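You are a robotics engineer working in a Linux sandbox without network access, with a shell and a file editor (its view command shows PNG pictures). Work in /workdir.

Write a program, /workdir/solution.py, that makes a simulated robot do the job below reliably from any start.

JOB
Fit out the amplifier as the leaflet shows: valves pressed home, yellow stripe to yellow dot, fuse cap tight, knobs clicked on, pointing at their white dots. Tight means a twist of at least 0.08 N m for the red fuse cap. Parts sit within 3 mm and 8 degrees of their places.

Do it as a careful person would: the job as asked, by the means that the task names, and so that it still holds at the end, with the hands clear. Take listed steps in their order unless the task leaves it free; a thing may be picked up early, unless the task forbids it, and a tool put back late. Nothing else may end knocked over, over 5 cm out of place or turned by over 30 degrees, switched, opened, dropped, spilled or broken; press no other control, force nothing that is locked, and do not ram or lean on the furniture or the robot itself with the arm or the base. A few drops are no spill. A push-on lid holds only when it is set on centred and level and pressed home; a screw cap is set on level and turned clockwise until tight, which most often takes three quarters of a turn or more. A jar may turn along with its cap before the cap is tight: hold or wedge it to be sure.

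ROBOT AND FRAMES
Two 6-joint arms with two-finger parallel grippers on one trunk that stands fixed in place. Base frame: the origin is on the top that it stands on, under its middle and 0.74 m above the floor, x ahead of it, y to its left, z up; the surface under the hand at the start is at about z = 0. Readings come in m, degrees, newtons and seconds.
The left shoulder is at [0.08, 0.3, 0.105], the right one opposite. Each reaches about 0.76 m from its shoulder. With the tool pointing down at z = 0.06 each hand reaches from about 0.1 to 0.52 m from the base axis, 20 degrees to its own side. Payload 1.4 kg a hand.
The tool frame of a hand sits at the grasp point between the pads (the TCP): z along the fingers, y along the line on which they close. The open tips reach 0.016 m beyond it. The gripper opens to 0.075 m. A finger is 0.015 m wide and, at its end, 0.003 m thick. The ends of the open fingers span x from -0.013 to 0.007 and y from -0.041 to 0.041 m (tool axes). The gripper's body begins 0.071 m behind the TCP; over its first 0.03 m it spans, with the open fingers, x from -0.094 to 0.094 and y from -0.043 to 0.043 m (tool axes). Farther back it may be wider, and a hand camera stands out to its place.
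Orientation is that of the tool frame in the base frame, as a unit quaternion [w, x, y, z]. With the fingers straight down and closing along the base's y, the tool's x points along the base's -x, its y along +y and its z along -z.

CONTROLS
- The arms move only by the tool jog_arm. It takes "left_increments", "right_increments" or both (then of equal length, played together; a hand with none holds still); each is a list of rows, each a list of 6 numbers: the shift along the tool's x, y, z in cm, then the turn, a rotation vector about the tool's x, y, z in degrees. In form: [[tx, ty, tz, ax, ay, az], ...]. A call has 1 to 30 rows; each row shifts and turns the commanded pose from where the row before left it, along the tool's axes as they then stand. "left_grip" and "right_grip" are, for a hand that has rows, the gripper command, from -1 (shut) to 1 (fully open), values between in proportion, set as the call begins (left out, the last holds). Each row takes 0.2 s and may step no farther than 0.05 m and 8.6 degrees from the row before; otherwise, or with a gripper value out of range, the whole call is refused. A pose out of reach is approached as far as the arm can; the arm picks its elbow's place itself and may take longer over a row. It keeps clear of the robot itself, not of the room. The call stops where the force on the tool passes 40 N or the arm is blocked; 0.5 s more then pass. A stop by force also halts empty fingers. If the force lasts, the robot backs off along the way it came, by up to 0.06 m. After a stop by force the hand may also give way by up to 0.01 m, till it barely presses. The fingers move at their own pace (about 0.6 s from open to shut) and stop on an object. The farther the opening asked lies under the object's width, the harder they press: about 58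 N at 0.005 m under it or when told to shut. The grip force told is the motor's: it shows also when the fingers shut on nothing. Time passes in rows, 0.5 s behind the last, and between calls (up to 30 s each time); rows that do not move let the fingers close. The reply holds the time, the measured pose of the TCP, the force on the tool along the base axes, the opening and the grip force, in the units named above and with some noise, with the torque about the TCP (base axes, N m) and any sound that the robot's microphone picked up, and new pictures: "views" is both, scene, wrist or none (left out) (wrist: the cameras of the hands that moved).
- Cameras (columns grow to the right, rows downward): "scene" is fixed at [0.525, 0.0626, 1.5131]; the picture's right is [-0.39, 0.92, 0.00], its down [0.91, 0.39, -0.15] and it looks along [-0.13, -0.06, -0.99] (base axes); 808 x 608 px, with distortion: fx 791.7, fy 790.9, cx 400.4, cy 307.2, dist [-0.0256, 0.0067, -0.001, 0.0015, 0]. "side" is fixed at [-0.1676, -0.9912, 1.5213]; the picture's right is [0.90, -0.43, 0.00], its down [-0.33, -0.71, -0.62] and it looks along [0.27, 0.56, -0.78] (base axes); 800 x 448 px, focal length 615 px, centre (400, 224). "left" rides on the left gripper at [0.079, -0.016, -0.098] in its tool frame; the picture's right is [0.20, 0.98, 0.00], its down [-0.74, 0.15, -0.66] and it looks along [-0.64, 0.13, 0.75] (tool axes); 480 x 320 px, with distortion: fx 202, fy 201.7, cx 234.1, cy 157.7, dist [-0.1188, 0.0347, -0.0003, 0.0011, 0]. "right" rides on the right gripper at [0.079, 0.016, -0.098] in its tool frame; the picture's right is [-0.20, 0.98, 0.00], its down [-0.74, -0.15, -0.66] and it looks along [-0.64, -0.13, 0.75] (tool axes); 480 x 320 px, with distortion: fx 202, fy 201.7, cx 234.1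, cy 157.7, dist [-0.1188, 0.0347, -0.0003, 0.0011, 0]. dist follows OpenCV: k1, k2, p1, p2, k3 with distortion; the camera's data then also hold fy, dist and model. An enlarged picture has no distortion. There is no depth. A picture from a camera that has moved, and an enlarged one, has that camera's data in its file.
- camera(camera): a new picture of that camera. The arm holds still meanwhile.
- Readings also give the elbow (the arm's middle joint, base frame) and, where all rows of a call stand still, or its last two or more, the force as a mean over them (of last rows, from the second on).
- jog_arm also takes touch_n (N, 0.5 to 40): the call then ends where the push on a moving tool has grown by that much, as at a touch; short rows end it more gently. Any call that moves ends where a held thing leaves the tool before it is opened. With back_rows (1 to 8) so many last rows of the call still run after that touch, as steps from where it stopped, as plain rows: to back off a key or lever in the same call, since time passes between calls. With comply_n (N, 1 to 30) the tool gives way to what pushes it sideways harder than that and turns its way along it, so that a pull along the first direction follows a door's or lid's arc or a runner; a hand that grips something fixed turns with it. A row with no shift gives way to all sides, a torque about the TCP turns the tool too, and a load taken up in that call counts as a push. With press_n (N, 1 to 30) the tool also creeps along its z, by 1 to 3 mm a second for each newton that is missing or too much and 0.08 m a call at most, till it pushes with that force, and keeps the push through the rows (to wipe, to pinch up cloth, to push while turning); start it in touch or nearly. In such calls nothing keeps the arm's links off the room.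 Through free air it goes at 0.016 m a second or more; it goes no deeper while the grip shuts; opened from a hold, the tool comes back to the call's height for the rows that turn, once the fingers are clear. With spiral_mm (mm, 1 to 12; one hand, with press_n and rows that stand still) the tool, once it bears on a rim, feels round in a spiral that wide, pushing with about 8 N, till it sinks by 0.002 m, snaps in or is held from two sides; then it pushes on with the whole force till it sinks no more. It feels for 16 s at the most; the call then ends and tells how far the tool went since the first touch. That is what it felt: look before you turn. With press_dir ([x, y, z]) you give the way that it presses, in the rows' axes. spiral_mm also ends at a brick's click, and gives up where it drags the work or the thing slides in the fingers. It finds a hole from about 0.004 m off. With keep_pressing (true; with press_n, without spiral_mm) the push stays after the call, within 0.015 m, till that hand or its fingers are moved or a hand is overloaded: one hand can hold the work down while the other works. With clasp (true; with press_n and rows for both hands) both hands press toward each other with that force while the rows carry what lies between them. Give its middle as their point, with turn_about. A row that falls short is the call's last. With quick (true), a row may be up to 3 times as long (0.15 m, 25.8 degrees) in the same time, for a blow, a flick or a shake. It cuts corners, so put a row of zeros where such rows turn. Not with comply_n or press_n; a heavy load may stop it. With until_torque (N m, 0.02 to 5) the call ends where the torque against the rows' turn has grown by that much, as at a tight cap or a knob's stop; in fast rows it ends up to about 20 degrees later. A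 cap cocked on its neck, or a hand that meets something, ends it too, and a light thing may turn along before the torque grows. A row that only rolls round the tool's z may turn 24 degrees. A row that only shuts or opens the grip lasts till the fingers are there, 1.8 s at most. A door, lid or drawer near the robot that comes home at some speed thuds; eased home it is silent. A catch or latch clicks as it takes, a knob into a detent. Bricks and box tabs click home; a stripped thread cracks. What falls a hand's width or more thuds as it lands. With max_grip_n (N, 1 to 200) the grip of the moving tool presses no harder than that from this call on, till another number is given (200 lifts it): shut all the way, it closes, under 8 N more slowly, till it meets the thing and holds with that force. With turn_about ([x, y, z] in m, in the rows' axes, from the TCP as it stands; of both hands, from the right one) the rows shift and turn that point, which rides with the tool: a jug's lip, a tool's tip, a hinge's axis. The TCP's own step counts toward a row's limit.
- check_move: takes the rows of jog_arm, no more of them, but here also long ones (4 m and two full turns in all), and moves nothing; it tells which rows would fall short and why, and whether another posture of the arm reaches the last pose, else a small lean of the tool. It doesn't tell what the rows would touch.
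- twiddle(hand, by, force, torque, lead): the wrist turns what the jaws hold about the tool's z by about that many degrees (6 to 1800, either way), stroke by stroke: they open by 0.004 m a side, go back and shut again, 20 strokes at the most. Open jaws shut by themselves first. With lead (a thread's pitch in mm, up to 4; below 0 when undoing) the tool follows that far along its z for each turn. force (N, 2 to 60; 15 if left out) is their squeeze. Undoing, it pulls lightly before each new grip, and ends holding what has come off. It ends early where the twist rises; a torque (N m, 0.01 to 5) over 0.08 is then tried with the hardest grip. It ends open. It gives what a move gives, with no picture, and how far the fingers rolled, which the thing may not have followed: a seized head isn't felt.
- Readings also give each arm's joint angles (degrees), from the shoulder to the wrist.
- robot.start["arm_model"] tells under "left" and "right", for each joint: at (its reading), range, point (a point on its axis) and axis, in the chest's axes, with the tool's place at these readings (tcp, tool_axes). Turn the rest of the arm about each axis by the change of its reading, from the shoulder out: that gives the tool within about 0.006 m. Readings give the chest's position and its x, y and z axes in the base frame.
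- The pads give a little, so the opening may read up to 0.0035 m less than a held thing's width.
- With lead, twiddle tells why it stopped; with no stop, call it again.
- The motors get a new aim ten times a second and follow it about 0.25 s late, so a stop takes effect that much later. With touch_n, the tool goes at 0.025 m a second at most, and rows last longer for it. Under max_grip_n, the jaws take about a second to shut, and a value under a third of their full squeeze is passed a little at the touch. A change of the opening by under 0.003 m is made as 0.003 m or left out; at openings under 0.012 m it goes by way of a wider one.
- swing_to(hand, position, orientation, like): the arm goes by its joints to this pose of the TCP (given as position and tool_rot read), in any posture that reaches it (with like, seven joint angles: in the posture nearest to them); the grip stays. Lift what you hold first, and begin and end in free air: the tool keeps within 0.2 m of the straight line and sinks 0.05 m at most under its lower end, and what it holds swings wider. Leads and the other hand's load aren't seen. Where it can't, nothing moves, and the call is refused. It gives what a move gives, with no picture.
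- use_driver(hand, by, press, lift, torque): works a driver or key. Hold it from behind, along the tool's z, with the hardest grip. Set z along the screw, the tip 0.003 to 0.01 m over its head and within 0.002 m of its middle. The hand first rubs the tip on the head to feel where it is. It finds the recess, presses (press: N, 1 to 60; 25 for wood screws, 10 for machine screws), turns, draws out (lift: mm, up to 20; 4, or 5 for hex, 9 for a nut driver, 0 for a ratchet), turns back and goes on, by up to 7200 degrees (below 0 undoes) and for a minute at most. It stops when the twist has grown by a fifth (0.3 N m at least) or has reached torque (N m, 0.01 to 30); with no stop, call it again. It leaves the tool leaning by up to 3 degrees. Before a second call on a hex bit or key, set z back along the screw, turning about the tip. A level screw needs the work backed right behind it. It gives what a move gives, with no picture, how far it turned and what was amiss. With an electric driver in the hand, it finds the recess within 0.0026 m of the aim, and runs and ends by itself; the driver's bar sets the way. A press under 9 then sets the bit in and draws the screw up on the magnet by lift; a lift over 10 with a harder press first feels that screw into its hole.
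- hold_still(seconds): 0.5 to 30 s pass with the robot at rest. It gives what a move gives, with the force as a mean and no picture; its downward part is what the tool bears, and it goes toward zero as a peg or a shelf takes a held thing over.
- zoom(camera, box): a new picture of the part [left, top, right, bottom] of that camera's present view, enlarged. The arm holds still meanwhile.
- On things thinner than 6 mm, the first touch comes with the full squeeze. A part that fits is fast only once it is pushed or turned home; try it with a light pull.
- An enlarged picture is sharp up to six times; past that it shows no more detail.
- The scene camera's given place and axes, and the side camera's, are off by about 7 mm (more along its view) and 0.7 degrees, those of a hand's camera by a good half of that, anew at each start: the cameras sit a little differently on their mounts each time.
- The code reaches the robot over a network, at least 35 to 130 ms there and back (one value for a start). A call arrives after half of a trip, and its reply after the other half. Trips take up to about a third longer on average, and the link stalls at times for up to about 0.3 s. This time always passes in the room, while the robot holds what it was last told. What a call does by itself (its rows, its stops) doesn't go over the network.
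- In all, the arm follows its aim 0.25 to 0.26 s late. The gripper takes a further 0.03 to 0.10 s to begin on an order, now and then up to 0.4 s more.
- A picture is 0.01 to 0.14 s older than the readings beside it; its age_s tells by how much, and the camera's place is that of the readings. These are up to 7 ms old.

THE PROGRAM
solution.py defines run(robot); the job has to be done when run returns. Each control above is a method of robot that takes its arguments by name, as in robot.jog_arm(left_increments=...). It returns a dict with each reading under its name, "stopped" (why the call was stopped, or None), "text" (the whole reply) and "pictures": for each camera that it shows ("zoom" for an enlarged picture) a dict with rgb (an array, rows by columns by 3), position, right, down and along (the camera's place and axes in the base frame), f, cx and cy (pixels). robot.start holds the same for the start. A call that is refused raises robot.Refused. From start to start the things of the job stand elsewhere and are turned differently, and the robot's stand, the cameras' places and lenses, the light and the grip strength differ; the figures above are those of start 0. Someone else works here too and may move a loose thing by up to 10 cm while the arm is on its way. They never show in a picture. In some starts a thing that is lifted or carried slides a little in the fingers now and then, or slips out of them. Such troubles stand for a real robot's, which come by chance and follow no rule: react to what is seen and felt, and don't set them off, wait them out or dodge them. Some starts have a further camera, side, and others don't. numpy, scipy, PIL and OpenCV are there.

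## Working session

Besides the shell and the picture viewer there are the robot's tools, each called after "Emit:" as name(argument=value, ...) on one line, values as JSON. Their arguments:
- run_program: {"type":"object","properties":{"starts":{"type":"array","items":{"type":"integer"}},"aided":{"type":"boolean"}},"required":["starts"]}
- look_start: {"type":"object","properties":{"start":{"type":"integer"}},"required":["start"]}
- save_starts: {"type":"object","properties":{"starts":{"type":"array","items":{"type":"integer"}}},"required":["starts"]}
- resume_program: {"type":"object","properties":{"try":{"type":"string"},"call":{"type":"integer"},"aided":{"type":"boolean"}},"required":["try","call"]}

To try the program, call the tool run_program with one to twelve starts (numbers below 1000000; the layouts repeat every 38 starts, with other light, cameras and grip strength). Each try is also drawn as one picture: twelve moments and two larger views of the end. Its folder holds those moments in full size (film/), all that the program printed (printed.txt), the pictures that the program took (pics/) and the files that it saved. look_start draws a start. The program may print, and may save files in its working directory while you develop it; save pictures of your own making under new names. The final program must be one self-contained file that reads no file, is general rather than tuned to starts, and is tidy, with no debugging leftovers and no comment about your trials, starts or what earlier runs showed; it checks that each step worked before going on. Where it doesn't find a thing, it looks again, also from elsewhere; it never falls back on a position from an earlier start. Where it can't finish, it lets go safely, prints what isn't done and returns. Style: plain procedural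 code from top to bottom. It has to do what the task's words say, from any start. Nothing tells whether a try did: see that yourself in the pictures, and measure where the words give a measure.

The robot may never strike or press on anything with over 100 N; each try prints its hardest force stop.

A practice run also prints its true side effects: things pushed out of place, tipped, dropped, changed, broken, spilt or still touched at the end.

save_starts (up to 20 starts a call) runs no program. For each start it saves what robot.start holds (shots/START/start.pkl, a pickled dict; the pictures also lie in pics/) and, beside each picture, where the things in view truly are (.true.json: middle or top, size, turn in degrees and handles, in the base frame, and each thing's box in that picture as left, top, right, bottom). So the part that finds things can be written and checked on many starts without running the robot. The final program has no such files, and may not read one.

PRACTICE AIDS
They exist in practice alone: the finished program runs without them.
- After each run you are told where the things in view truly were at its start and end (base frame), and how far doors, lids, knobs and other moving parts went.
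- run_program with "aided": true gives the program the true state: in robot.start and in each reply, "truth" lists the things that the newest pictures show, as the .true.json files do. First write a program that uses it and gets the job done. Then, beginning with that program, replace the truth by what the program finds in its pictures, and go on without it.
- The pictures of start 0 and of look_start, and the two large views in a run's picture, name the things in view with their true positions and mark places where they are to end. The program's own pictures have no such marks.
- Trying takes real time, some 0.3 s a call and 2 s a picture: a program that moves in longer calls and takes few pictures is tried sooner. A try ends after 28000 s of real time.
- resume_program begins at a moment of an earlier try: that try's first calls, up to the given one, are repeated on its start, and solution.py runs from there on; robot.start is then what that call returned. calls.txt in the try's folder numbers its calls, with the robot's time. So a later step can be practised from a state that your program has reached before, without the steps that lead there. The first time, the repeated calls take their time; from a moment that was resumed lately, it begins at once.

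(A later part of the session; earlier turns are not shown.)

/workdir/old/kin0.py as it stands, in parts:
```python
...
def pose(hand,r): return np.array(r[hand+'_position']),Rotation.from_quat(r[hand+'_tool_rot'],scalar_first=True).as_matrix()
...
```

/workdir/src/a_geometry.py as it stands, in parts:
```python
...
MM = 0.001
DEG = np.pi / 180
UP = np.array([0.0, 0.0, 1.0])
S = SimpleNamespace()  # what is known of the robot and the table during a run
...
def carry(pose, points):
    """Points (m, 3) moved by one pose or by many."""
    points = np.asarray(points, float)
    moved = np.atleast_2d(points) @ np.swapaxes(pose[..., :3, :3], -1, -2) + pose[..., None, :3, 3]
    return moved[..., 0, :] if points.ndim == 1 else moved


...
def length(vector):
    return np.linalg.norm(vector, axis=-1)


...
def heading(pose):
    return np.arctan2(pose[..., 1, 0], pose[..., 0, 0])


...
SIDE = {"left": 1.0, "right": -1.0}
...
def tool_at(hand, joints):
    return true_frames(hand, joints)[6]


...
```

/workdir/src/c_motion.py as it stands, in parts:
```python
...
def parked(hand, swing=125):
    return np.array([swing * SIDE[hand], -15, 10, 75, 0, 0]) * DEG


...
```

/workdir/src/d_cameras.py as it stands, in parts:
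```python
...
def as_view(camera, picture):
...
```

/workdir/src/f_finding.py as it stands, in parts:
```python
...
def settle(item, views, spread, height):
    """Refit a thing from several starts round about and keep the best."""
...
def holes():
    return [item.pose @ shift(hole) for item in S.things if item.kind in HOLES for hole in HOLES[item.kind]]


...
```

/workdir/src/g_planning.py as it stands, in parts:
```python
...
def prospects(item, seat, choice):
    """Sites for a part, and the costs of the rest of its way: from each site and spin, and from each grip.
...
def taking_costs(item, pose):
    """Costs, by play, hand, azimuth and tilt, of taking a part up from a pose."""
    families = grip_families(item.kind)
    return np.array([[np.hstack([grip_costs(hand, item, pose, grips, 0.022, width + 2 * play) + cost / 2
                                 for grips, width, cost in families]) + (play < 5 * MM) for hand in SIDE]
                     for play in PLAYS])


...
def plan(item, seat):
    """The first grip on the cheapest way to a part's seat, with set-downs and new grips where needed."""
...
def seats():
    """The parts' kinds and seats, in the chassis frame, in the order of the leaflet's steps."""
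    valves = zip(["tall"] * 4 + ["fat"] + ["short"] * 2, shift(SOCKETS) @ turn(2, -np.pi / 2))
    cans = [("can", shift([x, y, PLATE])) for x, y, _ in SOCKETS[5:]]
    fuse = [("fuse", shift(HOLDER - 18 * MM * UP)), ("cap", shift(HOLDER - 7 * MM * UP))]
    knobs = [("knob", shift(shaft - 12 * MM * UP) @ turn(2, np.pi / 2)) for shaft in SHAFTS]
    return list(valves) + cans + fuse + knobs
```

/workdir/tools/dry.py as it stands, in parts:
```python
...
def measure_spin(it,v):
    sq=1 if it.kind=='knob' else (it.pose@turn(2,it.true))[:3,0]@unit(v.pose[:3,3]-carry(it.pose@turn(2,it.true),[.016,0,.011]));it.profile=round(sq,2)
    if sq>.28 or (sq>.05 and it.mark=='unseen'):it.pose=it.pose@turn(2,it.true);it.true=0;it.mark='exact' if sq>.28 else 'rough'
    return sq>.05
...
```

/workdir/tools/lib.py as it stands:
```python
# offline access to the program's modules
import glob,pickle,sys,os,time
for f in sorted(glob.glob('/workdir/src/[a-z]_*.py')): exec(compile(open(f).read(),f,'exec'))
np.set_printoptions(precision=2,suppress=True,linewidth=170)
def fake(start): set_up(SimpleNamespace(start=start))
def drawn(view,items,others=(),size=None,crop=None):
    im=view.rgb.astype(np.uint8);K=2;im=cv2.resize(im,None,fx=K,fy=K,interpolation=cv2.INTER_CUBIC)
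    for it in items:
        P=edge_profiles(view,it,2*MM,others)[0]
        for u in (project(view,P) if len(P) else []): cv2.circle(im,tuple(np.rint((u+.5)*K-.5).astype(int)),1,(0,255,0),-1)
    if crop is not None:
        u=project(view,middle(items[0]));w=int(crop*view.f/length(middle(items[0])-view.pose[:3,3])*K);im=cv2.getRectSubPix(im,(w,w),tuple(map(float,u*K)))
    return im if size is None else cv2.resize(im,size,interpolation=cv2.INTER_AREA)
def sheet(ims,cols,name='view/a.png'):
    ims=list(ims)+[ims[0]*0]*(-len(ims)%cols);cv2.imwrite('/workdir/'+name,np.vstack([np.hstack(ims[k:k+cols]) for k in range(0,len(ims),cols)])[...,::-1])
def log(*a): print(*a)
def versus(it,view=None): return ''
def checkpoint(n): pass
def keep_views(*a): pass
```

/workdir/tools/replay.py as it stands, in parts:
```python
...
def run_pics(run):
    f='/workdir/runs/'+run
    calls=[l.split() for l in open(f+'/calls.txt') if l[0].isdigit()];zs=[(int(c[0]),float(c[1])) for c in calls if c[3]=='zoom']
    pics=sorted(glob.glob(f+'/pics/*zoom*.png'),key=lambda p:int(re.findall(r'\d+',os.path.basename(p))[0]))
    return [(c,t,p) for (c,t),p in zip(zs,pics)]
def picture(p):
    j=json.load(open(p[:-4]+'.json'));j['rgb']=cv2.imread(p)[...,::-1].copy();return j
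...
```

```bash
cd /workdir; cat > /tmp/t319.py <<'E'
src=open('/workdir/tools/replay.py').read().split("if __name__")[0];exec(src)
vars(S).update(pickle.load(open('/workdir/data/rp_054_start319.pkl','rb')))
pics={c:p for c,t,p in run_pics('054_start319')}
for h in SIDE:S.arm[h].joints=S.arm[h].aim=parked(h)
T=[i for i in S.things if i.kind=='tall'];st=[S.chassis.pose@s for k,s in seats()]
T[0].pose=st[0];T[0].home=True;it=min(T[1:],key=lambda i:i.pose[0,3])
hole=holes()[0] if length(holes()[0][:3,3]-[.39,-.06,0])<.06 else holes()[-1]
it.handled=True
ims=[]
for c in (220,259,297,334,366,402):
    v=as_view('right',picture(pics[c]));it.pose=hole;it.mark='unseen';s=settle(it,[v],2.5*MM,0);measure_spin(it,v)
    print(c,round(s,2),it.mark,(it.pose-hole)[:3,3]*1000,'heading',round(heading(it.pose)/DEG),it.profile)
for c in (225,242,244,265,281,283):
    v=as_view('right',picture(pics[c]));P=tool_at('right',v.joints);print(c,'tool',P[:3,3]*100,'z',P[:3,2],'joints',v.joints/DEG)
v=as_view('right',picture(pics[259]));it.pose=hole;settle(it,[v],2.5*MM,0);measure_spin(it,v)
pickle.dump({k:v for k,v in vars(S).items() if k!='robot'},open('/tmp/s319.pkl','wb'))
seat=st[1];print('seat',seat[:3,3])
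taking=taking_costs(it,it.pose);print('taking min',taking.min((0,2,3)))
for choice in range(3):
    a=prospects(it,seat,choice);tot=taking+np.minimum(a.sure,60)
    print(choice,'sites',len(a.sites),'seating min by hand',a.seating.min((1,2)),'n finite',np.isfinite(a.seating).sum((1,2)),'total',tot.min((0,2,3)))
    for k,s in enumerate(a.sites[:8]): print('    ',s[:3,3]*100,np.round(a.remaining[k][::3],1))
r=plan(it,seat);print(r.hand,r.cost,r.direct,(it.pose@r.grip)[:3,2],carry(r.grip,7*MM*UP))
E
export OMP_NUM_THREADS=1 OPENBLAS_NUM_THREADS=1; python3 /tmp/t319.py 2>&1 | sed 's/np.float[0-9]*//g'
```

```text
220 0.64 rough [-1.01  2.53 -0.  ] heading 56 ((0.83), (0.04), 175)
259 0.63 rough [-3.01  3.96 -0.  ] heading 53 ((0.77), (0.06), 173)
297 0.55 rough [-5.35  2.92 -0.  ] heading 51 ((0.87), (0.03), 171)
334 0.64 rough [-5.04  3.87 -0.  ] heading 56 ((0.93), (0.06), 176)
366 0.67 unseen [-6.52  4.32 -0.  ] heading -120 ((0.67), (0.1), -174)
402 0.68 unseen [-9.07  5.94 -0.  ] heading -120 ((0.11), (0.48), -81)
225 tool [38.21 -0.98 11.4 ] z [ 0.29 -0.48 -0.83] joints [ 46.61  56.48 -65.51 107.89 -31.35  82.52]
242 tool [39.48 -3.76  7.62] z [ 0.28 -0.47 -0.84] joints [ 42.67  45.23 -36.2   87.44 -30.91  78.04]
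244 tool [39.87 -4.08  8.15] z [ 0.28 -0.47 -0.84] joints [ 42.18  45.33 -37.5   88.24 -31.4   77.46]
265 tool [38.11 -0.89 11.33] z [ 0.29 -0.47 -0.83] joints [ 46.73  55.48 -63.47 106.75 -31.22  82.93]
281 tool [39.28 -3.83  7.64] z [ 0.28 -0.47 -0.84] joints [ 42.77  44.64 -35.22  87.15 -30.88  78.25]
283 tool [39.93 -4.09  7.75] z [ 0.27 -0.46 -0.84] joints [ 41.76  45.93 -37.77  88.09 -30.46  76.78]
seat [0.56 0.2  0.07]
taking min [0. 0.]
0 sites 1 seating min by hand [1.14 8.06] n finite [186   2] total [1.14 9.6 ]
     [55.52 20.16  6.6 ] [ 0. inf inf inf inf inf inf inf inf inf inf inf]
1 sites 7 seating min by hand [1.14 8.06] n finite [186   2] total [1.14 4.26]
     [55.52 20.16  6.6 ] [ 0. inf inf inf inf inf inf inf inf inf inf inf]
     [40.4  -3.87  1.8 ] [7.3 7.3 7.3 7.3 7.3 4.8 4.3 4.3 4.3 4.5 5.4 7.3]
     [39.61 38.31  1.8 ] [4.3 4.3 4.3 4.3 4.3 4.6 7.3 7.3 7.3 7.3 5.5 4.3]
     [32.61 38.25  1.8 ] [4.3 4.3 4.3 4.3 4.3 4.7 7.3 7.3 7.3 7.3 7.3 4.3]
     [39.55 44.91  1.8 ] [4.3 4.3 4.3 4.3 4.3 4.3 5.1 7.3 7.3 7.3 7.3 4.3]
     [32.55 44.85  1.8 ] [4.3 4.3 4.3 4.3 4.3 4.3 5.1 7.3 7.3 7.3 7.3 4.4]
     [25.55 44.78  1.8 ] [4.3 4.3 4.3 4.3 4.3 4.3 5.7 7.3 7.3 7.3 7.3 5. ]
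2 sites 43 seating min by hand [1.14 8.06] n finite [186   2] total [1.14 4.26]
     [55.52 20.16  6.6 ] [ 0. inf inf inf inf inf inf inf inf inf inf inf]
     [40.4  -3.87  1.8 ] [7.3 7.3 7.3 7.3 7.3 4.8 4.3 4.3 4.3 4.5 5.4 7.3]
     [39.61 38.31  1.8 ] [4.3 4.3 4.3 4.3 4.3 4.6 7.3 7.3 7.3 7.3 5.5 4.3]
     [32.61 38.25  1.8 ] [4.3 4.3 4.3 4.3 4.3 4.7 7.3 7.3 7.3 7.3 7.3 4.3]
     [39.55 44.91  1.8 ] [4.3 4.3 4.3 4.3 4.3 4.3 5.1 7.3 7.3 7.3 7.3 4.3]
     [32.55 44.85  1.8 ] [4.3 4.3 4.3 4.3 4.3 4.3 5.1 7.3 7.3 7.3 7.3 4.4]
     [25.55 44.78  1.8 ] [4.3 4.3 4.3 4.3 4.3 4.3 5.7 7.3 7.3 7.3 7.3 5. ]
     [11.45  0.    1.91] [8.1 8.1 8.1 8.1 7.7 7.7 8.2 8.2 8.2 8.2 8.5 8.1]
left 1.2011975063501918 False [ 0.21 -0.49 -0.85] [0.   0.   0.04]
```

```bash
cd /workdir; ls; wc -l src/*.py; ls tools; nproc
```

```text
__pycache__
data
dev
old
pics
runs
shots
solution.py
src
start0
tools
view
   195 src/a_geometry.py
   187 src/b_world.py
   225 src/c_motion.py
   278 src/d_cameras.py
   205 src/e_outline.py
   418 src/f_finding.py
   309 src/g_planning.py
   163 src/h_survey.py
   439 src/i_handling.py
    51 src/y_setup.py
   148 src/z_run.py
  2618 total
ba1.py
brief.sh
build.sh
cal1.py
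cal2.py
cal3.py
crops.py
dims.py
dry.py
ed.py
fallen.py
final.py
hist.py
holdset.py
k0.py
lay.py
leaf.py
leaf2.py
lg.sh
lib.py
lint.py
mock.py
odd.py
ov.py
par.sh
replay.py
res.sh
scores.py
selfcol.py
selfcol2.py
spins.py
summ.py
surv.py
t_block.py
t_cal_paths.py
t_calpts.py
t_cand.py
t_chassis.py
t_clut.py
t_crop.py
t_dims.py
t_dome.py
t_fallen.py
t_find.py
t_first.py
t_grasp.py
t_guess.py
t_holes.py
t_mem.py
t_park.py
t_plan.py
t_reach.py
t_scan.py
t_score.py
t_skew.py
t_slide.py
t_spin.py
t_src.py
t_wedge.py
t_why.py
top.py
v1.py
v2.py
v3.py
zs.py
zw.py
2
```

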